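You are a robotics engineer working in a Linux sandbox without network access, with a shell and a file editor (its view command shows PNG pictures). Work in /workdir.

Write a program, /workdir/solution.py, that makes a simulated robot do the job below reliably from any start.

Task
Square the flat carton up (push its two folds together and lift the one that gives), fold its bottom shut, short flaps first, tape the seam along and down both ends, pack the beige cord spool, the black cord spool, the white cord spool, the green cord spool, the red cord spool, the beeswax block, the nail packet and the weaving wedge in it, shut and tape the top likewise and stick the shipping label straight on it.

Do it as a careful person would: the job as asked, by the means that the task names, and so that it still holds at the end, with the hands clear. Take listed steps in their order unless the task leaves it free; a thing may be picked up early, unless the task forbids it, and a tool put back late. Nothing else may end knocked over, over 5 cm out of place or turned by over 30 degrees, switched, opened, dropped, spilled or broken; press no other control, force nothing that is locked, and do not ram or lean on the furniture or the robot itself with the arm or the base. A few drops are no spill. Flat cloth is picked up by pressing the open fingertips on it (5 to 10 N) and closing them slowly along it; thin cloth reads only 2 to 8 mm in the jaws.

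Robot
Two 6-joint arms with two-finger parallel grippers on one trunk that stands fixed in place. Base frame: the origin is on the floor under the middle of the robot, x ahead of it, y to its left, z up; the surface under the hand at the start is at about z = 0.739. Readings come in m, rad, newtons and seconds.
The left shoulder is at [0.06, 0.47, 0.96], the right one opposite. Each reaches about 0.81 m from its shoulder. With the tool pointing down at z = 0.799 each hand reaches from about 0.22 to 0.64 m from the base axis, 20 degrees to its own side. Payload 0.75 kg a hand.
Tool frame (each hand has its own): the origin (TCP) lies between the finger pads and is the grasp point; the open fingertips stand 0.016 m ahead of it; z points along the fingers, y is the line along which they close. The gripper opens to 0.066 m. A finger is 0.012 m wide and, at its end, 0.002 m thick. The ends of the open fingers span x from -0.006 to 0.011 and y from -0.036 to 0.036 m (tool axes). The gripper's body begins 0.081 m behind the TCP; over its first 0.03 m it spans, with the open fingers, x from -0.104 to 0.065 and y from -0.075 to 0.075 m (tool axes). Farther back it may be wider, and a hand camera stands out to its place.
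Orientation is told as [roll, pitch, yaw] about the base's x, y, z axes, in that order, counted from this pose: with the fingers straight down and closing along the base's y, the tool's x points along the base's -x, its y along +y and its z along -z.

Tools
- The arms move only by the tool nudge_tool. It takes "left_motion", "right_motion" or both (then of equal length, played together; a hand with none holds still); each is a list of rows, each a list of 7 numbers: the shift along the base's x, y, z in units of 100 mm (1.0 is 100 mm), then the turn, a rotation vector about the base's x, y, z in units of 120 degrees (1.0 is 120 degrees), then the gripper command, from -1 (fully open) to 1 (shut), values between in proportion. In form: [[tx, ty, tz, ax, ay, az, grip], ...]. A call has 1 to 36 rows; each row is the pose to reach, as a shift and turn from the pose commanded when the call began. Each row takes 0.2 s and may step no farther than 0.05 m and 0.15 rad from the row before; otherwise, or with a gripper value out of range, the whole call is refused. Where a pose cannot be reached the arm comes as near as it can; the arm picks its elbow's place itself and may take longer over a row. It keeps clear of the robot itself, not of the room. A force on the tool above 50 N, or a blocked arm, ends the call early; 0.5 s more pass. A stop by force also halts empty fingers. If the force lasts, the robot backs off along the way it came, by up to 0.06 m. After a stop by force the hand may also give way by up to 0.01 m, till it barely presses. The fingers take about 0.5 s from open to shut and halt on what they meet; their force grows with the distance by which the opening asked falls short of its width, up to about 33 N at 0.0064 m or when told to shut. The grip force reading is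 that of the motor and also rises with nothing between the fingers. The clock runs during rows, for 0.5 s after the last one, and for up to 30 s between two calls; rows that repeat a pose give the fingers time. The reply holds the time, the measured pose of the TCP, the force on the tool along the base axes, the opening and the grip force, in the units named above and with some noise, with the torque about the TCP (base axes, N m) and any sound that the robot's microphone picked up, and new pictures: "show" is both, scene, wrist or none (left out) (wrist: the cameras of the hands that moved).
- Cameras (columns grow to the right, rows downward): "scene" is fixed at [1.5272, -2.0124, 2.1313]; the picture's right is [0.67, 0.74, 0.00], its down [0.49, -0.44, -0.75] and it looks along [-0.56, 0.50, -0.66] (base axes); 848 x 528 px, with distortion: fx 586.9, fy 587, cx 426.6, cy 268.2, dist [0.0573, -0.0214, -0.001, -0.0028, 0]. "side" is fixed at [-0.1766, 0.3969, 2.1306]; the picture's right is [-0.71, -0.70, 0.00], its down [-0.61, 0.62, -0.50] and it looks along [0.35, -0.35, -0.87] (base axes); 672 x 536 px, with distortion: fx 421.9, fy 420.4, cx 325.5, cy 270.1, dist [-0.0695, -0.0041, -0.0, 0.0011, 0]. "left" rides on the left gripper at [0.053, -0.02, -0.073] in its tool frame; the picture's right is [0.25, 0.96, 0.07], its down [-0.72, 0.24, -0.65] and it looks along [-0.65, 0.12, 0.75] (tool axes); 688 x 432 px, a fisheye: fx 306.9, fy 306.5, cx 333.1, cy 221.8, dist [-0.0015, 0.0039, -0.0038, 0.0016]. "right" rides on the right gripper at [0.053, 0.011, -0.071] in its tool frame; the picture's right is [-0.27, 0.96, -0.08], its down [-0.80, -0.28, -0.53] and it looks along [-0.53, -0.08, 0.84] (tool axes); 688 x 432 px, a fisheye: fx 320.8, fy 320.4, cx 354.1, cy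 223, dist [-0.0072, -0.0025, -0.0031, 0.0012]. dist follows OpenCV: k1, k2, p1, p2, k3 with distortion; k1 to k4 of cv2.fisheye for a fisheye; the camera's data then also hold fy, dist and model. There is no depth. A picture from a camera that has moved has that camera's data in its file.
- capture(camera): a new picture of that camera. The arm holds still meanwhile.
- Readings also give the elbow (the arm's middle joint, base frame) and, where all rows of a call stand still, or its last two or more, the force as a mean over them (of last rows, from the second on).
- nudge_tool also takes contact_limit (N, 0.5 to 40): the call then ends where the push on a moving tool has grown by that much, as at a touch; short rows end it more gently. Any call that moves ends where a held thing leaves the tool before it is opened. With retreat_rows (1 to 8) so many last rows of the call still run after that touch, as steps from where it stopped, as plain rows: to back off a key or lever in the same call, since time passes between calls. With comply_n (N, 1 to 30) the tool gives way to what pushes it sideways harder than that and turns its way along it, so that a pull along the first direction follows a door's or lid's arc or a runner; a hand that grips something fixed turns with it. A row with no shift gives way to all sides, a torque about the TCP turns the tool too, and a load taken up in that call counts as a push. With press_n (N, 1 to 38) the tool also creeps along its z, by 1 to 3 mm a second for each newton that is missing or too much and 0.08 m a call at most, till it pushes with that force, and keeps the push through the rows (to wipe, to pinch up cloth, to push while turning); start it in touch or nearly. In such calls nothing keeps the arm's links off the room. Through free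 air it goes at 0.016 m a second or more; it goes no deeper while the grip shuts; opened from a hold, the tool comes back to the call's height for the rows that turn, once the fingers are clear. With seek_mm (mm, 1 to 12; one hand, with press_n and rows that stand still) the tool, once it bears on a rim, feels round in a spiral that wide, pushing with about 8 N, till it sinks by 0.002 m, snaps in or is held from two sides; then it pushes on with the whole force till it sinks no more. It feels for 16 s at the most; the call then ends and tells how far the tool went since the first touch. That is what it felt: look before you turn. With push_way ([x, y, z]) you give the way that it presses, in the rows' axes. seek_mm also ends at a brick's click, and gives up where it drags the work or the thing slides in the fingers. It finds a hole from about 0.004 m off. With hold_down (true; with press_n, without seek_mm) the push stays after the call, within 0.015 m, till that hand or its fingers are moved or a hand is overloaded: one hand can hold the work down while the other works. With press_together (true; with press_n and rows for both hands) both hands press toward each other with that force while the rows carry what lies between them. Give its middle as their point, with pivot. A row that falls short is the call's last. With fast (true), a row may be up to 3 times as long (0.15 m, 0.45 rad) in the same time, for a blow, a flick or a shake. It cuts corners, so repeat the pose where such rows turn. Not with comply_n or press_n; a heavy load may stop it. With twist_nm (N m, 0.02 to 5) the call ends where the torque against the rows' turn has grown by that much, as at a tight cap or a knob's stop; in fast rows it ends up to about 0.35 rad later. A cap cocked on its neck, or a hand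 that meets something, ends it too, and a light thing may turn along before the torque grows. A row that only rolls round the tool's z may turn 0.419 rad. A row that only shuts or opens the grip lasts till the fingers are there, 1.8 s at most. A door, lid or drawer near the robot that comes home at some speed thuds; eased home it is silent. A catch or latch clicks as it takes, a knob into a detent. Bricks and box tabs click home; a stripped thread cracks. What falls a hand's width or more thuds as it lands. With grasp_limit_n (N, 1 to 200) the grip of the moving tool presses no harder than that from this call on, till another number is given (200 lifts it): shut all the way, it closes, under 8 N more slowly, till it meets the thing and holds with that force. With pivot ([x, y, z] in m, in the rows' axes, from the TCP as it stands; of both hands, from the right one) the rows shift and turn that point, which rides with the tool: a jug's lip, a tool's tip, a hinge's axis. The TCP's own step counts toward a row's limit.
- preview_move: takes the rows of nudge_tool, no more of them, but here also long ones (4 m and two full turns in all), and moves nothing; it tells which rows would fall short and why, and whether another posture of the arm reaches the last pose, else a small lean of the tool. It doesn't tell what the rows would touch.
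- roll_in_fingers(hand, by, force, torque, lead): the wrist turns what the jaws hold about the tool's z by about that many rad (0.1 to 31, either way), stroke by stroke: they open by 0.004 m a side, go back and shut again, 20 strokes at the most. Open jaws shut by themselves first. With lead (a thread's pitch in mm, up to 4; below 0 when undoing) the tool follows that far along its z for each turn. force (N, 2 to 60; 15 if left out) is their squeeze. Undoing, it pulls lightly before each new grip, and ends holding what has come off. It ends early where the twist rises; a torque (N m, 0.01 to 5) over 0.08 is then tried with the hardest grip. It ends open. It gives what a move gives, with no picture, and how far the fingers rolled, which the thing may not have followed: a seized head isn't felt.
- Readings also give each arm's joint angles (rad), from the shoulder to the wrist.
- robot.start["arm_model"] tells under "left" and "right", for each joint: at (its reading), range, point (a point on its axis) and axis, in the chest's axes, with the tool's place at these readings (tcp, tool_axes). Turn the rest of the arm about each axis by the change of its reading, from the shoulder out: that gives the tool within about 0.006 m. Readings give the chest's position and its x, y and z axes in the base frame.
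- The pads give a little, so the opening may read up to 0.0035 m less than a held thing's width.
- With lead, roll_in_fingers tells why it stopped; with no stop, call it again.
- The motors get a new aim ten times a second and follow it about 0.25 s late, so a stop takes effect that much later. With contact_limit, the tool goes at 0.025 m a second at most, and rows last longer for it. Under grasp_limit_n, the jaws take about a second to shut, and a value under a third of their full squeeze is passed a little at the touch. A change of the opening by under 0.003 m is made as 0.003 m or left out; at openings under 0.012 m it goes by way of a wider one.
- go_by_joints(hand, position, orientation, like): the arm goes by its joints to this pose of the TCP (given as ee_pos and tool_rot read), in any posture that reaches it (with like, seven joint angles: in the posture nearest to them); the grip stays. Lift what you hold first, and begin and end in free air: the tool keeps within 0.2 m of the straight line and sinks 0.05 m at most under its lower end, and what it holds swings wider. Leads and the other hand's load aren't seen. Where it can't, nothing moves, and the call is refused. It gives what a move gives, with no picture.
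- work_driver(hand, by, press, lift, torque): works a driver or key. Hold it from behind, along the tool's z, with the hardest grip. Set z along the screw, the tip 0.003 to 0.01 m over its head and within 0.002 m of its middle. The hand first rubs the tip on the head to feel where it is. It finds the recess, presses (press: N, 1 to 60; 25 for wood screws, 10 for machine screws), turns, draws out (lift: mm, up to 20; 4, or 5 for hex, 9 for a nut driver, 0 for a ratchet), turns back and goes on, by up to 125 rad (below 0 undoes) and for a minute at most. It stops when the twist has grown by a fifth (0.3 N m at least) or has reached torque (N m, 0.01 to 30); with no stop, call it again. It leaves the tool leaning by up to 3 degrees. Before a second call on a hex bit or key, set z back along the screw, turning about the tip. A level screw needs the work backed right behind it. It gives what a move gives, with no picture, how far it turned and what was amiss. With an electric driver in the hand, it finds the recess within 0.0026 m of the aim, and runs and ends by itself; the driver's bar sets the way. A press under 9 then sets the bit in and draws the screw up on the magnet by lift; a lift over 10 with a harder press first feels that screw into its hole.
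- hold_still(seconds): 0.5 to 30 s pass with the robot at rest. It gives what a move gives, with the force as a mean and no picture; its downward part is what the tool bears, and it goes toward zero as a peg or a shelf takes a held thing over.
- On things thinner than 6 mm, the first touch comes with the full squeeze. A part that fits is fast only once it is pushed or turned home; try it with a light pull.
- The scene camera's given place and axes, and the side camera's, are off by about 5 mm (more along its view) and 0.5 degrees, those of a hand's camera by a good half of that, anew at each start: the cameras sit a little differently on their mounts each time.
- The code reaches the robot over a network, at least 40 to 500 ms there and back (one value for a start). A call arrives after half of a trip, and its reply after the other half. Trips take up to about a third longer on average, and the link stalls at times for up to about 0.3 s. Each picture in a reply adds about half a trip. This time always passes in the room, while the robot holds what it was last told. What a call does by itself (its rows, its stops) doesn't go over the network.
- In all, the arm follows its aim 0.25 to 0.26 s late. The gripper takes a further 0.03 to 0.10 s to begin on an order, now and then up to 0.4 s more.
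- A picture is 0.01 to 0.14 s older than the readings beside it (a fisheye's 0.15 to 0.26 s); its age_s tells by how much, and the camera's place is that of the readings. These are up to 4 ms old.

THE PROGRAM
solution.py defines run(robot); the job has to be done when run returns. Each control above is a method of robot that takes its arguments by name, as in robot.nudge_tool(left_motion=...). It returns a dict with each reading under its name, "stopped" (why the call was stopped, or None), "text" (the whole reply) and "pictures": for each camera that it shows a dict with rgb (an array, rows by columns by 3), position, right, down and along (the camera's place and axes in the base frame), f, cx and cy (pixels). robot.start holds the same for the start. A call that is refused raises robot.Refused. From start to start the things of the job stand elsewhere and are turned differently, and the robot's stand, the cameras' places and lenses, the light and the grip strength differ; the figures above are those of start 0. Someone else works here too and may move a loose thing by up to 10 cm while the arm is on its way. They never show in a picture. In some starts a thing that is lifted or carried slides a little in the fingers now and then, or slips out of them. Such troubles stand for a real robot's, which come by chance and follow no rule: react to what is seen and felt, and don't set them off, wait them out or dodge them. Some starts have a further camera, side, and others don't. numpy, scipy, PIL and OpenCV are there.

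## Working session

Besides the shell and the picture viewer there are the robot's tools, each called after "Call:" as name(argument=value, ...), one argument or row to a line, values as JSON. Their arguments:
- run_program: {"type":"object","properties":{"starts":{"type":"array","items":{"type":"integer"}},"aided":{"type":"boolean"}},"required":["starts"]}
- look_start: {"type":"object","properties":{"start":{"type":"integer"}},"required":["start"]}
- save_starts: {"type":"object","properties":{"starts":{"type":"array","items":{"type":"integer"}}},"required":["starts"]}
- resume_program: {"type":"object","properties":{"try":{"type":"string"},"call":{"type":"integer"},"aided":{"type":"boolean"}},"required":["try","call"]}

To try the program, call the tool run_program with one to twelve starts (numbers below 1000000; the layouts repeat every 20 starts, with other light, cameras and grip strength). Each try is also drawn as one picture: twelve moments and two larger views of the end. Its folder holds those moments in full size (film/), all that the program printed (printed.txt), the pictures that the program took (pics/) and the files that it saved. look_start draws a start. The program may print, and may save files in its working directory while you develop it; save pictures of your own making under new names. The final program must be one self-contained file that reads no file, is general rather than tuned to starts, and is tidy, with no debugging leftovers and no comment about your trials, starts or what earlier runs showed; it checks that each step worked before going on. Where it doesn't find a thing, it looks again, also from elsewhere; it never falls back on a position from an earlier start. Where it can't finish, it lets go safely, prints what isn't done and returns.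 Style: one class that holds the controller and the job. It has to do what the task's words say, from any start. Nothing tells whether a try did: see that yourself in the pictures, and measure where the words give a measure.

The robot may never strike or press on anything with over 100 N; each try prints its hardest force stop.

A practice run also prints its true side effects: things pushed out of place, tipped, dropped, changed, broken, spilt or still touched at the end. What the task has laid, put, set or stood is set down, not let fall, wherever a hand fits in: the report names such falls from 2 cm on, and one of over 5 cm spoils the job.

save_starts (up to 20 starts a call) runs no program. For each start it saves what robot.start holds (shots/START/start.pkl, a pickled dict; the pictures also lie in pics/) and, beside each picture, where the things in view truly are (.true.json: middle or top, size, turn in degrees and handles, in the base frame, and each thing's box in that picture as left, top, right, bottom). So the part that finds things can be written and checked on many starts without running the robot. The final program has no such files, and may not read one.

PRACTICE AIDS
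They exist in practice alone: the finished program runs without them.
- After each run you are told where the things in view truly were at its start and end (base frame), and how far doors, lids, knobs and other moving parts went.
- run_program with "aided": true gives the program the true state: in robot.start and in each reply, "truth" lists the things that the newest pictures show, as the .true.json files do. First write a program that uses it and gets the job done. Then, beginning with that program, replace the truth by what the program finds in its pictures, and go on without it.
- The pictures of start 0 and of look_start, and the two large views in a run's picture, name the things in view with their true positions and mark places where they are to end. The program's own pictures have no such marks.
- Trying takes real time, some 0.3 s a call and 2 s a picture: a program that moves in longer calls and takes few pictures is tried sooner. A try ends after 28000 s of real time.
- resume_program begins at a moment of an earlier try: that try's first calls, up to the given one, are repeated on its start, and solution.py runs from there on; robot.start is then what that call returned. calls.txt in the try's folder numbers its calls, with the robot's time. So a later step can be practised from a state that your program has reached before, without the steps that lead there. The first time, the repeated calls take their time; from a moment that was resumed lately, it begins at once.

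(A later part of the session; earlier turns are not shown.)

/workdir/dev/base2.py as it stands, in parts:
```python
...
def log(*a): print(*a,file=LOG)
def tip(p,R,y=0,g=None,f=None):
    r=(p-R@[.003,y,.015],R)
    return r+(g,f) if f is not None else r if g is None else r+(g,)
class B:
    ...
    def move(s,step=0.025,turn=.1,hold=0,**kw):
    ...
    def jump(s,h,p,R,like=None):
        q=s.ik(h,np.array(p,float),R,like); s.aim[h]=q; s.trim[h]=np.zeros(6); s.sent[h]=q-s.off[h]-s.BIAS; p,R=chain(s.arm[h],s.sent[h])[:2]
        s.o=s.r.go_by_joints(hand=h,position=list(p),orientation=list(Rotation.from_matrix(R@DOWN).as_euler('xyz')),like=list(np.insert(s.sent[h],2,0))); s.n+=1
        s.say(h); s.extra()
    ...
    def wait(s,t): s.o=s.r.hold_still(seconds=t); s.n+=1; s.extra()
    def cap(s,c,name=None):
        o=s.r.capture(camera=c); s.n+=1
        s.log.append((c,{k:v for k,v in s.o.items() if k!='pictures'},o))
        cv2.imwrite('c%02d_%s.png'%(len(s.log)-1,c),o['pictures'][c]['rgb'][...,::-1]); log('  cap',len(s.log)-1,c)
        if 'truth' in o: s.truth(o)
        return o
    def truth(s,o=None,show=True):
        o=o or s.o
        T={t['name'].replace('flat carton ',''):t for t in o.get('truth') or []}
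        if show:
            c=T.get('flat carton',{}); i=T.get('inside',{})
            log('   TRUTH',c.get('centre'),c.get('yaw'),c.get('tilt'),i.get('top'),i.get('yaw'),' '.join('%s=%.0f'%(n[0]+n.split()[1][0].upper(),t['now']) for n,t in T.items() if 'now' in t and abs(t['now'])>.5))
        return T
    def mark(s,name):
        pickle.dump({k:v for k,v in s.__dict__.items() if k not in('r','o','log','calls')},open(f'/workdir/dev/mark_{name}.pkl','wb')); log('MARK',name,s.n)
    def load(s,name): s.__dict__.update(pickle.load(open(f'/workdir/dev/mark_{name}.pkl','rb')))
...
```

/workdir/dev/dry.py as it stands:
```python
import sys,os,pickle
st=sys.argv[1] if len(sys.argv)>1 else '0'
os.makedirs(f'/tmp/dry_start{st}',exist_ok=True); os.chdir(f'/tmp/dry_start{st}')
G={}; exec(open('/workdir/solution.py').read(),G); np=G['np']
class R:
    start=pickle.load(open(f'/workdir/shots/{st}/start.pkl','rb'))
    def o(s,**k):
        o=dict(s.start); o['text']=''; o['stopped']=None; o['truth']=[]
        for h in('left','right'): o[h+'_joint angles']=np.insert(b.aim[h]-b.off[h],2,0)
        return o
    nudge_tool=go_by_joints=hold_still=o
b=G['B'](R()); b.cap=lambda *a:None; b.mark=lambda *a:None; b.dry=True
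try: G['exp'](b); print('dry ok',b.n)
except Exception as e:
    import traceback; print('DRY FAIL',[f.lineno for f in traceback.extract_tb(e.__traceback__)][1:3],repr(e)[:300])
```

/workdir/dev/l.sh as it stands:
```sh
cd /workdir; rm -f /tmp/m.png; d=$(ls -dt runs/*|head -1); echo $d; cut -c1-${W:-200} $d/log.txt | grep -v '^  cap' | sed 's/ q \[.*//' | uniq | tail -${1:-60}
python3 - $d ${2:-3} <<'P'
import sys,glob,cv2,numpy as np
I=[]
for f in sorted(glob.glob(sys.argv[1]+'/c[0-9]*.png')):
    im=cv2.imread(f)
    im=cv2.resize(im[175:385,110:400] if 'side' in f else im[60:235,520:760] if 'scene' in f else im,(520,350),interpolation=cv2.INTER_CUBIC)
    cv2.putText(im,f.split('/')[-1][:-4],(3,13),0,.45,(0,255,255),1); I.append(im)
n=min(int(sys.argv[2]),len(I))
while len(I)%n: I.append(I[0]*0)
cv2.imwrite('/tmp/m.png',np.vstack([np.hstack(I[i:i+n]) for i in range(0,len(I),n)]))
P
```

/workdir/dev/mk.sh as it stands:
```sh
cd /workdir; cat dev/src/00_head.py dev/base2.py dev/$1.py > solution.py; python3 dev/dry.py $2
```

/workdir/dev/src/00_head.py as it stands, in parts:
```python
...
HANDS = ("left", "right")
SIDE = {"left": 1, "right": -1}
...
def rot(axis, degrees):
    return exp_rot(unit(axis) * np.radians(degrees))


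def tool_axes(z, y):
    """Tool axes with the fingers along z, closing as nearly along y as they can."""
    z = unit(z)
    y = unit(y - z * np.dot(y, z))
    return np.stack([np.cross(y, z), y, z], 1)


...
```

Call:
run_program(
  starts=[0,3,11],
  aided=true,
)

```text
start 0: the program ran to its end; ended at 57 s after 19 calls; force stops 0; side effects: the hand isn't clear of mo carton; picture: runs/018_start0/film.png
truly, at the start (base frame, m): flat carton middle [0.435, 0.1, 0.741], turned -93.0 degrees; beige cord spool middle [0.423, 0.411, 0.761], turned -72.0 degrees; flat carton inside top [0.39, 0.102, 0.828], turned -93.0 degrees; black cord spool middle [0.318, 0.325, 0.761], turned -52.0 degrees; white cord spool middle [0.34, 0.416, 0.761], turned 34.0 degrees; green cord spool middle [0.618, 0.433, 0.761], turned 58.0 degrees; red cord spool middle [0.554, 0.403, 0.761], turned 98.0 degrees; beeswax block middle [0.501, 0.32, 0.751], turned -81.0 degrees; nail packet middle [0.411, 0.338, 0.755], turned -13.0 degrees; weaving wedge middle [0.619, 0.325, 0.749], turned -83.0 degrees; shipping label middle [0.565, -0.292, 0.814], turned -93.0 degrees; flat carton back bottom flap middle [0.332, -0.065, 0.751], turned to 0.0 degrees (shut 90.0, open 0.0); flat carton front bottom flap middle [0.341, 0.105, 0.741], turned to 0.0 degrees (shut 90.0, open 0.0); flat carton left bottom flap middle [0.347, 0.14, 0.748], turned to 0.0 degrees (shut 90.0, open 0.0); flat carton back wall middle [0.426, -0.07, 0.751], turned to 178.0 degrees (shut 90.0, open 0.0); flat carton left wall middle [0.436, 0.135, 0.748], turned to 2.0 degrees (shut 90.0, open 0.0)
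truly, at the end (base frame, m): flat carton middle [0.294, 0.009, 0.876], turned -87.0 degrees; beige cord spool middle [0.423, 0.411, 0.761], turned -72.0 degrees; flat carton inside top [0.381, 0.014, 0.92], turned -87.0 degrees; black cord spool middle [0.318, 0.325, 0.761], turned -52.0 degrees; white cord spool middle [0.34, 0.416, 0.761], turned 34.0 degrees; green cord spool middle [0.618, 0.433, 0.761], turned 58.0 degrees; red cord spool middle [0.554, 0.403, 0.761], turned 98.0 degrees; beeswax block middle [0.501, 0.32, 0.751], turned -81.0 degrees; nail packet middle [0.411, 0.338, 0.755], turned -13.0 degrees; weaving wedge middle [0.619, 0.325, 0.749], turned -83.0 degrees; shipping label middle [0.565, -0.292, 0.814], turned -93.0 degrees; flat carton right wall middle [0.387, -0.121, 0.876], turned to 80.9 degrees (shut 90.0, open 0.0); flat carton left wall middle [0.374, 0.122, 0.876], turned to 80.9 degrees (shut 90.0, open 0.0); flat carton left bottom flap middle [0.374, 0.122, 0.966], turned to 0.0 degrees (shut 90.0, open 0.0); flat carton right bottom flap middle [0.387, -0.121, 0.966], turned to 0.0 degrees (shut 90.0, open 0.0); flat carton back wall middle [0.467, -0.008, 0.876], turned to 99.1 degrees (shut 90.0, open 0.0)
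truly, parts that move: flat carton back bottom flap turns from 90 (shut) to 0 (open) degrees: 0 at the start, 0 to 0 on the way, 0 at the end; flat carton front bottom flap turns from 90 (shut) to 0 (open) degrees: 0 at the start, 0 to 0.1 on the way, 0.1 at the end; flat carton left bottom flap turns from 90 (shut) to 0 (open) degrees: 0 at the start, 0 to 0 on the way, 0 at the end; flat carton back wall turns from 90 (shut) to 0 (open) degrees: 178 at the start, 52.7 to 178 on the way, 99.1 at the end; flat carton left wall turns from 90 (shut) to 0 (open) degrees: 2 at the start, 2 to 127.3 on the way, 80.9 at the end; flat carton left top flap turns from 90 (shut) to 0 (open) degrees: 0 at the start, 0 to 0 on the way, 0 at the end; flat carton front top flap turns from 90 (shut) to 0 (open) degrees: 0 at the start, 0 to 0 on the way, 0 at the end; flat carton right wall turns from 90 (shut) to 0 (open) degrees: 80.9 at the start, 80.9 to 80.9 on the way, 80.9 at the end

start 3: the program ran to its end; ended at 55 s after 19 calls; force stops 0; side effects: none; picture: runs/018_start3/film.png
truly, at the start (base frame, m): flat carton middle [0.458, 0.104, 0.744], turned -97.0 degrees; beige cord spool middle [0.557, 0.399, 0.763], turned -100.0 degrees; flat carton inside top [0.414, 0.11, 0.831], turned -97.0 degrees; black cord spool middle [0.459, 0.385, 0.763], turned -62.0 degrees; white cord spool middle [0.329, 0.388, 0.763], turned 26.0 degrees; green cord spool middle [0.421, 0.277, 0.763], turned 36.0 degrees; red cord spool middle [0.537, 0.479, 0.763], turned 126.0 degrees; beeswax block middle [0.622, 0.322, 0.754], turned 97.0 degrees; nail packet middle [0.423, 0.511, 0.758], turned 27.0 degrees; weaving wedge middle [0.517, 0.281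, 0.753], turned 91.0 degrees; shipping label middle [0.635, -0.277, 0.818], turned -101.0 degrees; flat carton back bottom flap middle [0.343, -0.052, 0.754], turned to 0.0 degrees (shut 90.0, open 0.0); flat carton front bottom flap middle [0.365, 0.116, 0.744], turned to 0.0 degrees (shut 90.0, open 0.0); flat carton left bottom flap middle [0.373, 0.15, 0.751], turned to 0.0 degrees (shut 90.0, open 0.0); flat carton back wall middle [0.436, -0.064, 0.754], turned to 178.0 degrees (shut 90.0, open 0.0); flat carton left wall middle [0.462, 0.139, 0.751], turned to 2.0 degrees (shut 90.0, open 0.0)
truly, at the end (base frame, m): flat carton middle [0.351, 0.092, 0.744], turned -53.0 degrees; beige cord spool middle [0.557, 0.399, 0.763], turned -100.0 degrees; flat carton inside top [0.315, 0.065, 0.831], turned -53.0 degrees; black cord spool middle [0.459, 0.385, 0.763], turned -62.0 degrees; white cord spool middle [0.329, 0.388, 0.763], turned 26.0 degrees; green cord spool middle [0.419, 0.276, 0.763], turned 34.0 degrees; red cord spool middle [0.537, 0.479, 0.763], turned 126.0 degrees; beeswax block middle [0.622, 0.322, 0.754], turned 97.0 degrees; nail packet middle [0.423, 0.511, 0.758], turned 27.0 degrees; weaving wedge middle [0.517, 0.281, 0.753], turned 91.0 degrees; shipping label middle [0.635, -0.277, 0.818], turned -101.0 degrees; flat carton left wall middle [0.322, 0.13, 0.79], turned to 29.4 degrees (shut 90.0, open 0.0); flat carton left bottom flap middle [0.251, 0.075, 0.79], turned to 0.3 degrees (shut 90.0, open 0.0); flat carton right wall middle [0.468, -0.063, 0.786], turned to 29.4 degrees (shut 90.0, open 0.0); flat carton right bottom flap middle [0.396, -0.117, 0.787], turned to 1.1 degrees (shut 90.0, open 0.0); flat carton back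 wall middle [0.44, -0.026, 0.832], turned to 150.6 degrees (shut 90.0, open 0.0)
truly, parts that move: flat carton back bottom flap turns from 90 (shut) to 0 (open) degrees: 0 at the start, 0 to 0 on the way, 0 at the end; flat carton front bottom flap turns from 90 (shut) to 0 (open) degrees: 0 at the start, 0 to 0 on the way, -0 at the end; flat carton left bottom flap turns from 90 (shut) to 0 (open) degrees: 0 at the start, 0 to 0.3 on the way, 0.3 at the end; flat carton back wall turns from 90 (shut) to 0 (open) degrees: 178 at the start, 73 to 178 on the way, 150.6 at the end; flat carton left wall turns from 90 (shut) to 0 (open) degrees: 2 at the start, 2 to 107 on the way, 29.4 at the end; flat carton left top flap turns from 90 (shut) to 0 (open) degrees: 0 at the start, 0 to 0.3 on the way, 0.3 at the end; flat carton front top flap turns from 90 (shut) to 0 (open) degrees: 0 at the start, 0 to 0 on the way, 0 at the end; flat carton right wall turns from 90 (shut) to 0 (open) degrees: 29.4 at the start, 29.4 to 29.4 on the way, 29.4 at the end

start 11: the program ran to its end; ended at 50 s after 19 calls; force stops 0; side effects: none; picture: runs/018_start11/film.png
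truly, at the start (base frame, m): flat carton middle [0.445, 0.098, 0.739], turned -89.0 degrees; beige cord spool middle [0.322, 0.342, 0.757], turned -84.0 degrees; flat carton inside top [0.401, 0.097, 0.825], turned -89.0 degrees; black cord spool middle [0.421, 0.413, 0.757], turned -47.0 degrees; white cord spool middle [0.498, 0.418, 0.757], turned -9.0 degrees; green cord spool middle [0.325, 0.413, 0.757], turned 54.0 degrees; red cord spool middle [0.406, 0.348, 0.757], turned 126.0 degrees; beeswax block middle [0.502, 0.314, 0.749], turned -100.0 degrees; nail packet middle [0.628, 0.395, 0.752], turned -69.0 degrees; weaving wedge middle [0.604, 0.262, 0.747], turned -107.0 degrees; shipping label middle [0.603, -0.284, 0.812], turned -89.0 degrees; flat carton front bottom flap middle [0.351, 0.096, 0.739], turned to 0.0 degrees (shut 90.0, open 0.0); flat carton back bottom flap middle [0.355, -0.074, 0.748], turned to 0.0 degrees (shut 90.0, open 0.0); flat carton left bottom flap middle [0.355, 0.131, 0.746], turned to 0.0 degrees (shut 90.0, open 0.0); flat carton back wall middle [0.449, -0.072, 0.748], turned to 178.0 degrees (shut 90.0, open 0.0); flat carton left wall middle [0.444, 0.133, 0.746], turned to 2.0 degrees (shut 90.0, open 0.0)
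truly, at the end (base frame, m): flat carton middle [0.262, 0.042, 0.873], turned -43.0 degrees; beige cord spool middle [0.322, 0.342, 0.757], turned -84.0 degrees; flat carton inside top [0.322, 0.105, 0.918], turned -43.0 degrees; black cord spool middle [0.421, 0.413, 0.757], turned -47.0 degrees; white cord spool middle [0.498, 0.418, 0.757], turned -9.0 degrees; green cord spool middle [0.325, 0.413, 0.757], turned 54.0 degrees; red cord spool middle [0.406, 0.348, 0.757], turned 126.0 degrees; beeswax block middle [0.502, 0.314, 0.749], turned -100.0 degrees; nail packet middle [0.628, 0.395, 0.752], turned -69.0 degrees; weaving wedge middle [0.604, 0.262, 0.747], turned -107.0 degrees; shipping label middle [0.603, -0.284, 0.812], turned -89.0 degrees; flat carton left wall middle [0.257, 0.1, 0.873], turned to 24.3 degrees (shut 90.0, open 0.0); flat carton left bottom flap middle [0.257, 0.1, 0.963], turned to 0.0 degrees (shut 90.0, open 0.0); flat carton right wall middle [0.43, -0.069, 0.873], turned to 24.3 degrees (shut 90.0, open 0.0); flat carton right bottom flap middle [0.43, -0.069, 0.963], turned to 0.0 degrees (shut 90.0, open 0.0); flat carton front bottom flap middle [0.262, 0.042, 0.967], turned to -0.0 degrees (shut 90.0, open 0.0)
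truly, parts that move: flat carton front bottom flap turns from 90 (shut) to 0 (open) degrees: 0 at the start, 0 to 0 on the way, -0 at the end; flat carton back bottom flap turns from 90 (shut) to 0 (open) degrees: 0 at the start, 0 to 0 on the way, 0 at the end; flat carton left bottom flap turns from 90 (shut) to 0 (open) degrees: 0 at the start, 0 to 0 on the way, 0 at the end; flat carton back wall turns from 90 (shut) to 0 (open) degrees: 178 at the start, 123.3 to 178 on the way, 155.7 at the end; flat carton left wall turns from 90 (shut) to 0 (open) degrees: 2 at the start, 2 to 56.8 on the way, 24.3 at the end; flat carton left top flap turns from 90 (shut) to 0 (open) degrees: 0 at the start, 0 to 0 on the way, 0 at the end; flat carton front top flap turns from 90 (shut) to 0 (open) degrees: 0 at the start, 0 to 1.3 on the way, 0.7 at the end; flat carton right bottom flap turns from 90 (shut) to 0 (open) degrees: 0 at the start, 0 to 0 on the way, 0 at the end
```

```bash
cd /workdir && for d in runs/018*; do echo $d; grep -v '^#[0-9]' $d/log.txt | sed 's/TRUTH \[[^]]*\]//; s/ bW=[0-9]*//; s/ rW=[0-9]*//' | uniq | paste - - | cut -c1-190; done
```

```text
runs/018_start0
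    -93.0 0 [0.39, 0.102, 0.828] -93.0 lW=2	# 4 span 0.4125 along [0.013 0.015] w [-0.999  0.05   0.   ]
    -93.0 0 [0.39, 0.102, 0.828] -93.0 lW=2	# 5 span 0.4111 along [0.013 0.015] w [-0.999  0.05   0.   ]
    -93.0 0 [0.39, 0.101, 0.828] -93.0 lW=30	# 6 span 0.3997 along [0.012 0.016] w [-0.999  0.05   0.   ]
    -93.0 0 [0.39, 0.101, 0.828] -93.0 lW=30	    -93.0 15 [0.384, 0.058, 0.888] -93.0 lW=37
# 7 span 0.3913 along [0.013 0.015] w [-0.999  0.05   0.01 ]	    -101.0 39 [0.405, 0.052, 0.941] -101.0 lW=42
# 8 span 0.3901 along [0.013 0.017] w [-0.816  0.01   0.577]	    -107.0 64 [0.414, 0.046, 0.958] -107.0 lW=48
# 9 span 0.3844 along [0.014 0.027] w [-0.471 -0.03   0.882]	    -99.0 61 [0.391, 0.044, 0.957] -99.0 lW=53
# 10 span 0.3763 along [0.014 0.006] w [-0.521 -0.07   0.851]	    -81.0 90 [0.384, 0.036, 0.92] -81.0 lW=65
# 11 span 0.3568 along [0.024 0.022] w [0. 0. 1.]	    -89.0 90 [0.382, 0.0, 0.92] -89.0 lW=88
# 12 span 0.3066 along [0.019 0.013] w [0. 0. 1.]	    -75.0 90 [0.385, 0.059, 0.92] -75.0 lW=51
# 13 span 0.3885 along [0.02  0.017] w [0. 0. 1.]	    -96.0 90 [0.384, -0.03, 0.92] -96.0 lW=109
# 14 span 0.2547 along [0.018 0.013] w [0. 0. 1.]	    -81.0 90 [0.381, 0.036, 0.92] -81.0 lW=67
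# 15 span 0.3603 along [0.02  0.016] w [0. 0. 1.]	    -99.0 90 [0.39, -0.055, 0.92] -99.0 lW=127
# 16 span 0.2041 along [0.018 0.014] w [0. 0. 1.]	    -87.0 90 [0.381, 0.014, 0.92] -87.0 lW=81
# 17 span 0.3417 along [0.021 0.017] w [0. 0. 1.]	  cap 0 side
    -87.0 90 [0.381, 0.014, 0.92] -87.0 lW=81	MARK stand0 19
runs/018_start11
    -89.0 0 [0.402, 0.099, 0.825] -89.0 lW=2	# 4 span 0.4128 along [0.017 0.017] w [-1.   -0.02  0.  ]
    -89.0 0 [0.402, 0.099, 0.825] -89.0 lW=2	# 5 span 0.4120 along [0.017 0.017] w [-1.   -0.02  0.  ]
    -89.0 0 [0.402, 0.098, 0.826] -89.0 lW=29	# 6 span 0.4015 along [0.017 0.016] w [-1.   -0.01  0.  ]
    -89.0 0 [0.402, 0.098, 0.826] -89.0 lW=29	    -89.0 16 [0.383, 0.057, 0.886] -89.0 lW=38
# 7 span 0.3918 along [0.018 0.016] w [-1.   -0.01  0.02]	    -100.0 39 [0.406, 0.054, 0.938] -100.0 lW=42
# 8 span 0.3907 along [0.018 0.016] w [-0.821  0.     0.571]	    -110.0 76 [0.424, 0.048, 0.942] -110.0 lW=50
# 9 span 0.3832 along [0.032 0.022] w [-0.259  0.02   0.966]	    -104.0 90 [0.41, 0.045, 0.918] -104.0 lW=57
# 10 span 0.3727 along [0.044 0.034] w [0. 0. 1.]	    -66.0 90 [0.354, 0.088, 0.918] -66.0 lW=38
# 11 span 0.3477 along [0.026 0.022] w [0. 0. 1.]	    -60.0 90 [0.325, 0.096, 0.918] -60.0 lW=37
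# 12 span 0.3016 along [0.02  0.015] w [0. 0. 1.]	    -60.0 90 [0.325, 0.096, 0.918] -60.0 lW=37 fT=1
# 13 span 0.3891 along [0.025 0.017] w [0. 0. 1.]	    -56.0 80 [0.302, 0.094, 0.93] -56.0 lW=35
# 14 span 0.2661 along [0.003 0.001] w [-0.139 -0.1    0.985]	    -46.0 90 [0.321, 0.13, 0.918] -46.0 lW=28 fT=1
# 15 span 0.3604 along [0.022 0.015] w [0. 0. 1.]	    -43.0 90 [0.322, 0.105, 0.918] -43.0 lW=24
# 16 span 0.1987 along [0.019 0.015] w [0. 0. 1.]	    -43.0 90 [0.322, 0.105, 0.918] -43.0 lW=24
# 17 span 0.3400 along [0.022 0.017] w [0. 0. 1.]	  cap 0 side
    -43.0 90 [0.322, 0.105, 0.918] -43.0 lW=24	MARK stand11 19
runs/018_start3
    -97.0 0 [0.414, 0.11, 0.831] -97.0 lW=2	# 4 span 0.4125 along [0.016 0.015] w [-0.991  0.13   0.   ]
    -97.0 0 [0.415, 0.11, 0.831] -97.0 lW=2	# 5 span 0.4119 along [0.016 0.014] w [-0.991  0.13   0.   ]
    -98.0 0 [0.415, 0.108, 0.831] -98.0 lW=30	# 6 span 0.4006 along [0.016 0.017] w [-0.991  0.13   0.   ]
    -98.0 0 [0.415, 0.108, 0.831] -98.0 lW=30	    -97.0 15 [0.39, 0.059, 0.891] -97.0 lW=38
# 7 span 0.3921 along [0.015 0.016] w [-0.992  0.12   0.03 ]	    -103.0 38 [0.406, 0.052, 0.942] -103.0 lW=43
# 8 span 0.3906 along [0.016 0.018] w [-0.828  0.05   0.559]	    -104.0 53 [0.407, 0.045, 0.962] -104.0 lW=50
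# 9 span 0.3849 along [0.017 0.033] w [-0.649 -0.04   0.759]	    -96.0 48 [0.38, 0.039, 0.958] -96.0 lW=56
# 10 span 0.3754 along [0.019 0.013] w [-0.718 -0.11   0.688]	    -60.0 34 [0.366, 0.022, 0.931] -60.0 lW=64
# 11 span 0.3568 along [0.018 0.055] w [-0.703 -0.613  0.362]	    -52.0 37 [0.378, -0.007, 0.9] -52.0 lW=88
# 12 span 0.3072 along [0.02  0.055] w [-0.743 -0.662  0.1  ]	    -54.0 35 [0.371, 0.054, 0.937] -54.0 lW=45
# 13 span 0.3910 along [0.023 0.092] w [-0.611 -0.651  0.451]	    -44.0 41 [0.402, -0.018, 0.888] -44.0 lW=107
# 14 span 0.2606 along [0.026 0.07 ] w [-0.692 -0.722  0.   ]	    -53.0 26 [0.348, 0.022, 0.875] -53.0 lW=29
# 15 span 0.3594 along [0.027 0.039] w [-0.8 -0.6  0. ]	    -53.0 0 [0.315, 0.065, 0.831] -53.0 lW=29
# 16 span 0.1970 along [0.029 0.036] w [-0.8 -0.6  0. ]	    -53.0 0 [0.315, 0.065, 0.831] -53.0 lW=29
# 17 span 0.3400 along [0.026 0.039] w [-0.8 -0.6  0. ]	  cap 0 side
    -53.0 0 [0.315, 0.065, 0.831] -53.0 lW=29	MARK stand3 19
```

```bash
cd /workdir
cat > dev/e10.py <<'E'
def exp(b):
    b.load('stand0'); c,u,v=b.F; zt=c[2]
    def side(h,tilt,yaw=0,roll=0):
        k=SIDE[h]; return rot(Z,k*yaw)@rot(u,-k*tilt)@tool_axes(-Z,v)@rot(Z,-k*roll)
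    def go(W,**k):
        b.move(left=[w[0] for w in W],right=[w[1] for w in W],**{'step':.008,'quiet':True,**k}); b.truth()
    def hold(th,z=.155):
        M=np.array([.38,0,zt+z]); yaw=38; e=rot(Z,yaw)@v; L=np.hypot(.24+.17*np.cos(np.radians(th)),.17*np.sin(np.radians(th)))+.004
        return [tip(M+k*L/2*e,side(h,60,k*yaw*.35,90)) for h,k in SIDE.items()]
    go([hold(127)]); b.wait(20); go([hold(70)]); b.wait(10); b.truth()
    go([hold(136)]); go([hold(70)])
    T=b.truth(); M=np.array(T['inside']['top'] if T else [.38,0,.92]); M[2]=zt+.1824
    def fl(a,r,dy=0):
        a=np.radians(a); return [tip(M+k*(.12+dy-r*np.sin(a)+.004*np.cos(a))*Y+(r*np.cos(a)+.004*np.sin(a))*Z,side(h,np.interp(a,[0,2],[65,40]),3*k,90)) for h,k in SIDE.items()]
    go([hold(60,.25),fl(0,.07,.03)],step=.02); b.cap('side')
    go([fl(0,.07)]); b.mark('flap0')
    for top,back in((30,0),(90,20)):
        log('to',top); go([fl(a,.07) for a in range(0,top+1,10)]); go([fl(a,.07) for a in range(top,back-1,-10)])
    go([fl(a,.065) for a in range(20,111,10)],quiet=False); b.cap('side'); b.cap('left')
    go([fl(a,.065) for a in range(110,39,-10)])
    b.wait(10); b.cap('side')
E
sh dev/mk.sh e10
```

```text
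dry ok 34
```

Call:
resume_program(
  try="018_start0",
  call=19,
  aided=true,
)

```text
start 0: the program ran to its end; ended at 142 s after 19 calls; force stops 0; side effects: none; picture: runs/019_start0/film.png
truly, at the start (base frame, m): flat carton middle [0.435, 0.1, 0.741], turned -93.0 degrees; beige cord spool middle [0.423, 0.411, 0.761], turned -72.0 degrees; flat carton inside top [0.39, 0.102, 0.828], turned -93.0 degrees; black cord spool middle [0.318, 0.325, 0.761], turned -52.0 degrees; white cord spool middle [0.34, 0.416, 0.761], turned 34.0 degrees; green cord spool middle [0.618, 0.433, 0.761], turned 58.0 degrees; red cord spool middle [0.554, 0.403, 0.761], turned 98.0 degrees; beeswax block middle [0.501, 0.32, 0.751], turned -81.0 degrees; nail packet middle [0.411, 0.338, 0.755], turned -13.0 degrees; weaving wedge middle [0.619, 0.325, 0.749], turned -83.0 degrees; shipping label middle [0.565, -0.292, 0.814], turned -93.0 degrees; flat carton back bottom flap middle [0.332, -0.065, 0.751], turned to 0.0 degrees (shut 90.0, open 0.0); flat carton front bottom flap middle [0.341, 0.105, 0.741], turned to 0.0 degrees (shut 90.0, open 0.0); flat carton left bottom flap middle [0.347, 0.14, 0.748], turned to 0.0 degrees (shut 90.0, open 0.0); flat carton back wall middle [0.426, -0.07, 0.751], turned to 178.0 degrees (shut 90.0, open 0.0); flat carton left wall middle [0.436, 0.135, 0.748], turned to 2.0 degrees (shut 90.0, open 0.0)
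truly, at the end (base frame, m): flat carton middle [0.288, 0.001, 0.876], turned -90.0 degrees; beige cord spool middle [0.423, 0.411, 0.761], turned -72.0 degrees; flat carton inside top [0.374, 0.0, 0.92], turned -90.0 degrees; black cord spool middle [0.318, 0.325, 0.761], turned -52.0 degrees; white cord spool middle [0.34, 0.416, 0.761], turned 34.0 degrees; green cord spool middle [0.618, 0.433, 0.761], turned 58.0 degrees; red cord spool middle [0.554, 0.403, 0.761], turned 98.0 degrees; beeswax block middle [0.501, 0.32, 0.751], turned -81.0 degrees; nail packet middle [0.411, 0.338, 0.755], turned -13.0 degrees; weaving wedge middle [0.619, 0.325, 0.749], turned -83.0 degrees; shipping label middle [0.565, -0.292, 0.814], turned -93.0 degrees; flat carton left bottom flap middle [0.376, 0.088, 0.945], turned to 59.0 degrees (shut 90.0, open 0.0); flat carton right bottom flap middle [0.373, -0.082, 0.944], turned to 60.4 degrees (shut 90.0, open 0.0); flat carton right wall middle [0.374, -0.119, 0.876], turned to 91.6 degrees (shut 90.0, open 0.0); flat carton left wall middle [0.375, 0.125, 0.876], turned to 91.6 degrees (shut 90.0, open 0.0); flat carton back bottom flap middle [0.461, 0.005, 0.969], turned to 0.2 degrees (shut 90.0, open 0.0)
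truly, parts that move: flat carton back bottom flap turns from 90 (shut) to 0 (open) degrees: 0 at the start, 0 to 2 on the way, 0.2 at the end; flat carton front bottom flap turns from 90 (shut) to 0 (open) degrees: 0 at the start, 0 to 0.1 on the way, 0.1 at the end; flat carton left bottom flap turns from 90 (shut) to 0 (open) degrees: 0 at the start, 0 to 108 on the way, 59 at the end; flat carton back wall turns from 90 (shut) to 0 (open) degrees: 178 at the start, 45 to 178 on the way, 88.3 at the end; flat carton left wall turns from 90 (shut) to 0 (open) degrees: 2 at the start, 2 to 135 on the way, 91.6 at the end; flat carton left top flap turns from 90 (shut) to 0 (open) degrees: 0 at the start, 0 to 0 on the way, 0 at the end; flat carton front top flap turns from 90 (shut) to 0 (open) degrees: 0 at the start, 0 to 0 on the way, 0 at the end; flat carton right wall turns from 90 (shut) to 0 (open) degrees: 80.9 at the start, 80.9 to 135 on the way, 91.6 at the end
```

```bash
cd /workdir && sh dev/l.sh 54 2
```

```text
runs/019_start0
   TRUTH [0.305, -0.042, 0.876] -99.0 90 [0.391, -0.055, 0.92] -99.0 rW=128 lW=128
   TRUTH [0.294, -0.001, 0.876] -90.0 90 [0.38, -0.001, 0.92] -90.0 lW=91 rW=91
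   TRUTH [0.312, -0.052, 0.876] -100.0 90 [0.397, -0.066, 0.92] -100.0 rW=135 lW=135 bW=45
   TRUTH [0.294, -0.003, 0.876] -91.0 90 [0.381, -0.004, 0.92] -91.0 lW=94 rW=94
   TRUTH [0.294, -0.003, 0.876] -91.0 90 [0.381, -0.004, 0.92] -91.0 rB=2 lB=2 rW=90 lW=90
MARK flap0 28
to 30
   TRUTH [0.294, -0.003, 0.876] -91.0 90 [0.381, -0.004, 0.92] -91.0 lB=26 rB=26 rW=90 lW=90
   TRUTH [0.29, -0.002, 0.876] -91.0 90 [0.377, -0.004, 0.92] -91.0 lB=10 rB=10 rW=90 lW=90
to 90
   TRUTH [0.294, -0.002, 0.876] -89.0 90 [0.381, -0.001, 0.92] -89.0 lB=89 rB=79 lW=90 rW=90 bB=2
   TRUTH [0.283, -0.002, 0.876] -91.0 90 [0.37, -0.003, 0.92] -91.0 rB=41 lB=46 rW=91 lW=91 bB=1
#33 l t125 [0.382 0.064 0.916] e [ 1 -2  3] [-0.4 -0.2  0.2] F [-3  3  3] gap0
#33 r t125 [ 0.381 -0.07   0.917] e [0 4 4] [ 0.6 -0.4  0.1] F [-2 -2  4] gap0
   TRUTH [0.288, 0.001, 0.876] -90.0 90 [0.374, 0.0, 0.92] -90.0 rB=110 lB=108 rW=92 lW=92 bW=88
   TRUTH [0.288, 0.001, 0.876] -90.0 90 [0.374, 0.0, 0.92] -90.0 rB=110 lB=108 lW=92 bW=88
   TRUTH [0.288, 0.001, 0.876] -90.0 90 [0.374, 0.0, 0.92] -90.0 rB=111 lB=108 rW=92 lW=92 bW=88
   TRUTH [0.288, 0.001, 0.876] -90.0 90 [0.374, 0.0, 0.92] -90.0 lB=59 rB=60 rW=92 lW=92
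```

View /tmp/m.png

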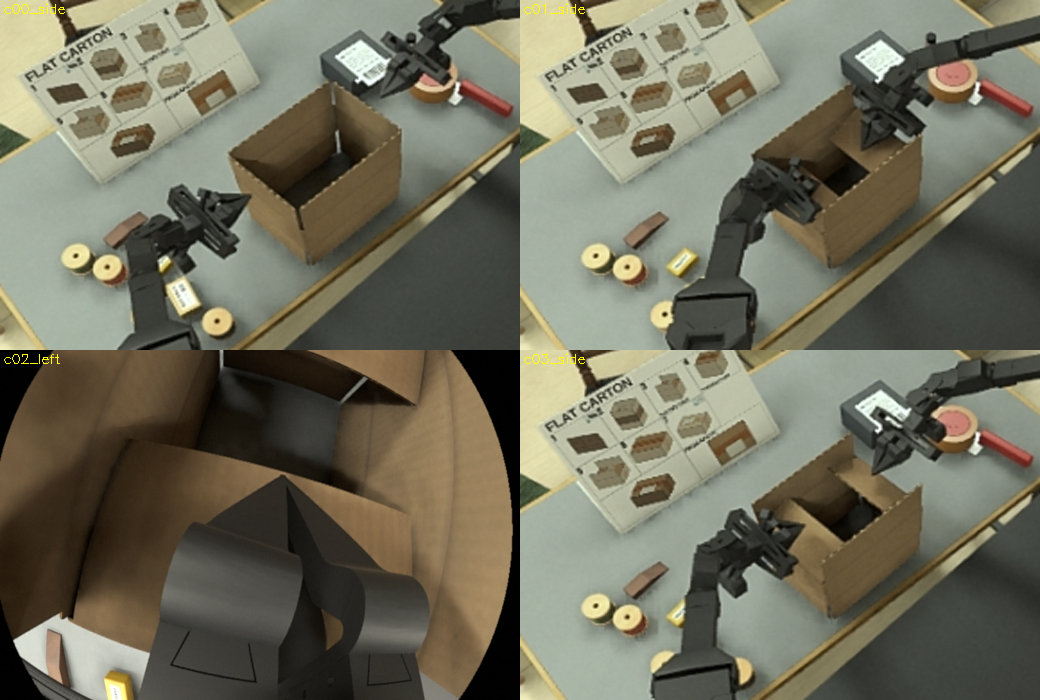

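```bash
cd /workdir
cat > dev/e10.py <<'E'
def exp(b):
    c,u,v=b.F; zt=c[2]; u,v=X,Y
    def side(h,tilt,yaw=0,roll=0):
        k=SIDE[h]; return rot(Z,k*yaw)@rot(u,-k*tilt)@tool_axes(-Z,v)@rot(Z,-k*roll)
    def go(W,**k):
        b.move(left=[w[0] for w in W],right=[w[1] for w in W],**{'step':.008,'quiet':True,**k}); b.truth()
    M=np.array([.375,.002,zt+.1824])
    def fl(a,r,dy=0):
        a=np.radians(a); return [tip(M+k*(.12+dy-r*np.sin(a)+.004*np.cos(a))*Y+(r*np.cos(a)+.004*np.sin(a))*Z,side(h,np.interp(a,[0,2,2.4],[65,35,22]),0,90),g=0) for h,k in SIDE.items()]
    def lf(a,r,dy=0):
        a=np.radians(a); return [tip(M-k*(.085+dy-r*np.sin(a)+.007*np.cos(a))*X+(.0045+r*np.cos(a)+.005*np.sin(a))*Z,side(h,45,10*k,90)) for h,k in SIDE.items()]
    for h,g in zip(HANDS,fl(40,.075)): b.jump(h,*g[:2],like=np.array([.4,.3,1.8,1.2,1,1.2])); b.gap[h]=0
    def longs():
        go([fl(30,.13),lf(0,.11,.015),lf(0,.068,.015)],step=.02)
        for A in((0,10,20,30),(40,50,60),(70,80,90)): go([lf(a,np.interp(a,[0,90],[.068,.06])) for a in A],quiet=A[-1]<90)
        b.cap('side')
    longs()
    go([lf(a,.062) for a in range(90,9,-10)]); b.cap('side')
    go([lf(a,.062) for a in range(10,91,10)]); b.wait(20); 
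    go([lf(a,.062) for a in range(90,39,-10)])
    go([lf(a,.062) for a in range(40,91,10)]); b.wait(30); 
    go([lf(a,.062) for a in range(90,39,-10)])
    go([lf(a,.062) for a in range(40,111,10)],quiet=False); b.wait(20); b.cap('side')
    go([lf(a,.062) for a in range(110,39,-10)]); b.wait(30); b.cap('side'); b.mark('shut0')
E
sh dev/mk.sh e10
```

```text
dry ok 17
```

Call:
resume_program(
  try="019_start0",
  call=38,
  aided=true,
)

```text
start 0: the program ran to its end; ended at 294 s after 21 calls; force stops 0; side effects: mo carton back bottom is still touched; mo carton front bottom is still touched; picture: runs/020_start0/film.png
truly, at the start (base frame, m): flat carton middle [0.435, 0.1, 0.741], turned -93.0 degrees; beige cord spool middle [0.423, 0.411, 0.761], turned -72.0 degrees; flat carton inside top [0.39, 0.102, 0.828], turned -93.0 degrees; black cord spool middle [0.318, 0.325, 0.761], turned -52.0 degrees; white cord spool middle [0.34, 0.416, 0.761], turned 34.0 degrees; green cord spool middle [0.618, 0.433, 0.761], turned 58.0 degrees; red cord spool middle [0.554, 0.403, 0.761], turned 98.0 degrees; beeswax block middle [0.501, 0.32, 0.751], turned -81.0 degrees; nail packet middle [0.411, 0.338, 0.755], turned -13.0 degrees; weaving wedge middle [0.619, 0.325, 0.749], turned -83.0 degrees; shipping label middle [0.565, -0.292, 0.814], turned -93.0 degrees; flat carton back bottom flap middle [0.332, -0.065, 0.751], turned to 0.0 degrees (shut 90.0, open 0.0); flat carton front bottom flap middle [0.341, 0.105, 0.741], turned to 0.0 degrees (shut 90.0, open 0.0); flat carton left bottom flap middle [0.347, 0.14, 0.748], turned to 0.0 degrees (shut 90.0, open 0.0); flat carton back wall middle [0.426, -0.07, 0.751],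 turned to 178.0 degrees (shut 90.0, open 0.0); flat carton left wall middle [0.436, 0.135, 0.748], turned to 2.0 degrees (shut 90.0, open 0.0)
truly, at the end (base frame, m): flat carton middle [0.306, -0.014, 0.876], turned -107.0 degrees; beige cord spool middle [0.423, 0.411, 0.761], turned -72.0 degrees; flat carton inside top [0.389, -0.039, 0.92], turned -107.0 degrees; black cord spool middle [0.318, 0.325, 0.761], turned -52.0 degrees; white cord spool middle [0.34, 0.416, 0.761], turned 34.0 degrees; green cord spool middle [0.618, 0.433, 0.761], turned 58.0 degrees; red cord spool middle [0.554, 0.403, 0.761], turned 98.0 degrees; beeswax block middle [0.501, 0.32, 0.751], turned -81.0 degrees; nail packet middle [0.411, 0.338, 0.755], turned -13.0 degrees; weaving wedge middle [0.619, 0.325, 0.749], turned -83.0 degrees; shipping label middle [0.565, -0.292, 0.814], turned -93.0 degrees; flat carton front bottom flap middle [0.31, -0.015, 0.969], turned to 4.5 degrees (shut 90.0, open 0.0); flat carton back bottom flap middle [0.469, -0.064, 0.969], turned to 4.1 degrees (shut 90.0, open 0.0); flat carton back wall middle [0.472, -0.065, 0.876], turned to 90.0 degrees (shut 90.0, open 0.0); flat carton right bottom flap middle [0.364, -0.12, 0.944], turned to 60.2 degrees (shut 90.0, open 0.0); flat carton left bottom flap middle [0.414, 0.042, 0.945], turned to 59.1 degrees (shut 90.0, open 0.0)
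truly, parts that move: flat carton back bottom flap turns from 90 (shut) to 0 (open) degrees: 0 at the start, 0 to 4.5 on the way, 4.1 at the end; flat carton front bottom flap turns from 90 (shut) to 0 (open) degrees: 0 at the start, 0 to 4.6 on the way, 4.5 at the end; flat carton left bottom flap turns from 90 (shut) to 0 (open) degrees: 0 at the start, 0 to 108 on the way, 59.1 at the end; flat carton back wall turns from 90 (shut) to 0 (open) degrees: 178 at the start, 45 to 178 on the way, 90 at the end; flat carton left wall turns from 90 (shut) to 0 (open) degrees: 2 at the start, 2 to 135 on the way, 90 at the end; flat carton right wall turns from 90 (shut) to 0 (open) degrees: 80.9 at the start, 80.9 to 135 on the way, 89.9 at the end; flat carton right bottom flap turns from 90 (shut) to 0 (open) degrees: 0 at the start, 0 to 110.6 on the way, 60.2 at the end; flat carton right top flap turns from 90 (shut) to 0 (open) degrees: -0 at the start, -0 to -0 on the way, -0 at the end
```

```bash
cd /workdir && sh dev/l.sh 54 2
```

```text
runs/020_start0
#1 l t144 [0.375 0.091 0.981] e [ 0  0 -7] [0.5 0.6 0. ] F [ 2 -2 -3] gap0
#2 r t145 [ 0.373 -0.088  0.981] e [-2 -1 -7] [-0.5  0.7  0.2] F [ 1  0 -4] gap0
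   TRUTH [0.288, 0.001, 0.876] -90.0 90 [0.374, 0.0, 0.92] -90.0 bW=88 lB=59 rB=60
   TRUTH [0.295, -0.003, 0.876] -100.0 90 [0.381, -0.018, 0.92] -100.0 bB=4 fB=5 bW=90 lB=59 rB=60
   TEXT: stopped in row 6 (right hand): the arm was blocked (hand on something outside); the commanded pose is now the measured one
   TRUTH [0.302, -0.015, 0.876] -103.0 90 [0.386, -0.035, 0.92] -103.0 fB=4 bB=4 bW=90 lB=59 rB=60
#6 l t157 [ 0.3   -0.009  1.   ] e [-47 -23  60] [-3.6 -1.7 -5.5] F [-1  2 -1] gap0
#6 r t157 [ 0.481 -0.063  0.998] e [ 78 -52  59] [ 3.  -4.9 -9.2] F [-4 -2  0] gap0
   TEXT: stopped in row 14 (right hand): the arm was blocked (hand on something outside); the commanded pose is now the measured one
   TRUTH [0.304, -0.016, 0.876] -104.0 90 [0.388, -0.036, 0.92] -104.0 fB=4 bB=4 bW=90 lB=59 rB=60
   TRUTH [0.304, -0.016, 0.876] -104.0 90 None None fB=4 bB=4 bW=90 lB=59 rB=60 lW=90
   TEXT: stopped in row 15 (right hand): the arm was blocked (hand on something outside); the commanded pose is now the measured one
   TRUTH [0.305, -0.017, 0.876] -104.0 90 None None fB=4 bB=4 bW=90 lB=59 rB=60 lW=90
   TEXT: stopped in row 22 (right hand): the arm was blocked (hand on something outside); the commanded pose is now the measured one
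   TRUTH [0.3, -0.014, 0.876] -105.0 90 None None fB=4 bB=4 bW=90 rB=60 lB=59 rW=90
   TEXT: stopped in row 15 (right hand): the arm was blocked (hand on something outside); the commanded pose is now the measured one
   TRUTH [0.302, -0.015, 0.876] -105.0 90 None None fB=4 bB=4 bW=90 rB=60 lB=59 rW=90
   TEXT: stopped in row 19 (right hand): the arm was blocked (hand on something outside); the commanded pose is now the measured one
   TRUTH [0.302, -0.012, 0.876] -106.0 90 None None fB=4 bB=4 rB=60 bW=90 lB=59 rW=90
   TEXT: stopped in row 15 (right hand): the arm was blocked (hand on something outside); the commanded pose is now the measured one
   TRUTH [0.303, -0.013, 0.876] -106.0 90 None None fB=4 bB=4 rB=60 bW=90 lB=59 rW=90
#16 l t237 [ 0.294 -0.016  0.991] e [-54 -31  73] [-3.2 -2.7 -7.4] F [-1  2  0] gap0
#16 r t237 [ 0.474 -0.054  1.013] e [ 73 -43  95] [ 5.4 -6.6 -8.7] F [-5 -5 -1] gap0
   TEXT: stopped in row 19 (right hand): the arm was blocked (hand on something outside); the commanded pose is now the measured one
   TRUTH [0.302, -0.012, 0.876] -106.0 90 None None fB=4 bB=4 rB=60 lB=59 bW=90 rW=90
   TRUTH [0.302, -0.012, 0.876] -106.0 90 [0.385, -0.037, 0.92] -106.0 fB=4 bB=3 rB=60 lB=59 bW=90
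   TEXT: stopped in row 16 (right hand): the arm was blocked (hand on something outside); the commanded pose is now the measured one
   TRUTH [0.306, -0.014, 0.876] -107.0 90 [0.389, -0.039, 0.92] -107.0 fB=4 bB=4 bW=90 rB=60 lB=59
MARK shut0 21
```

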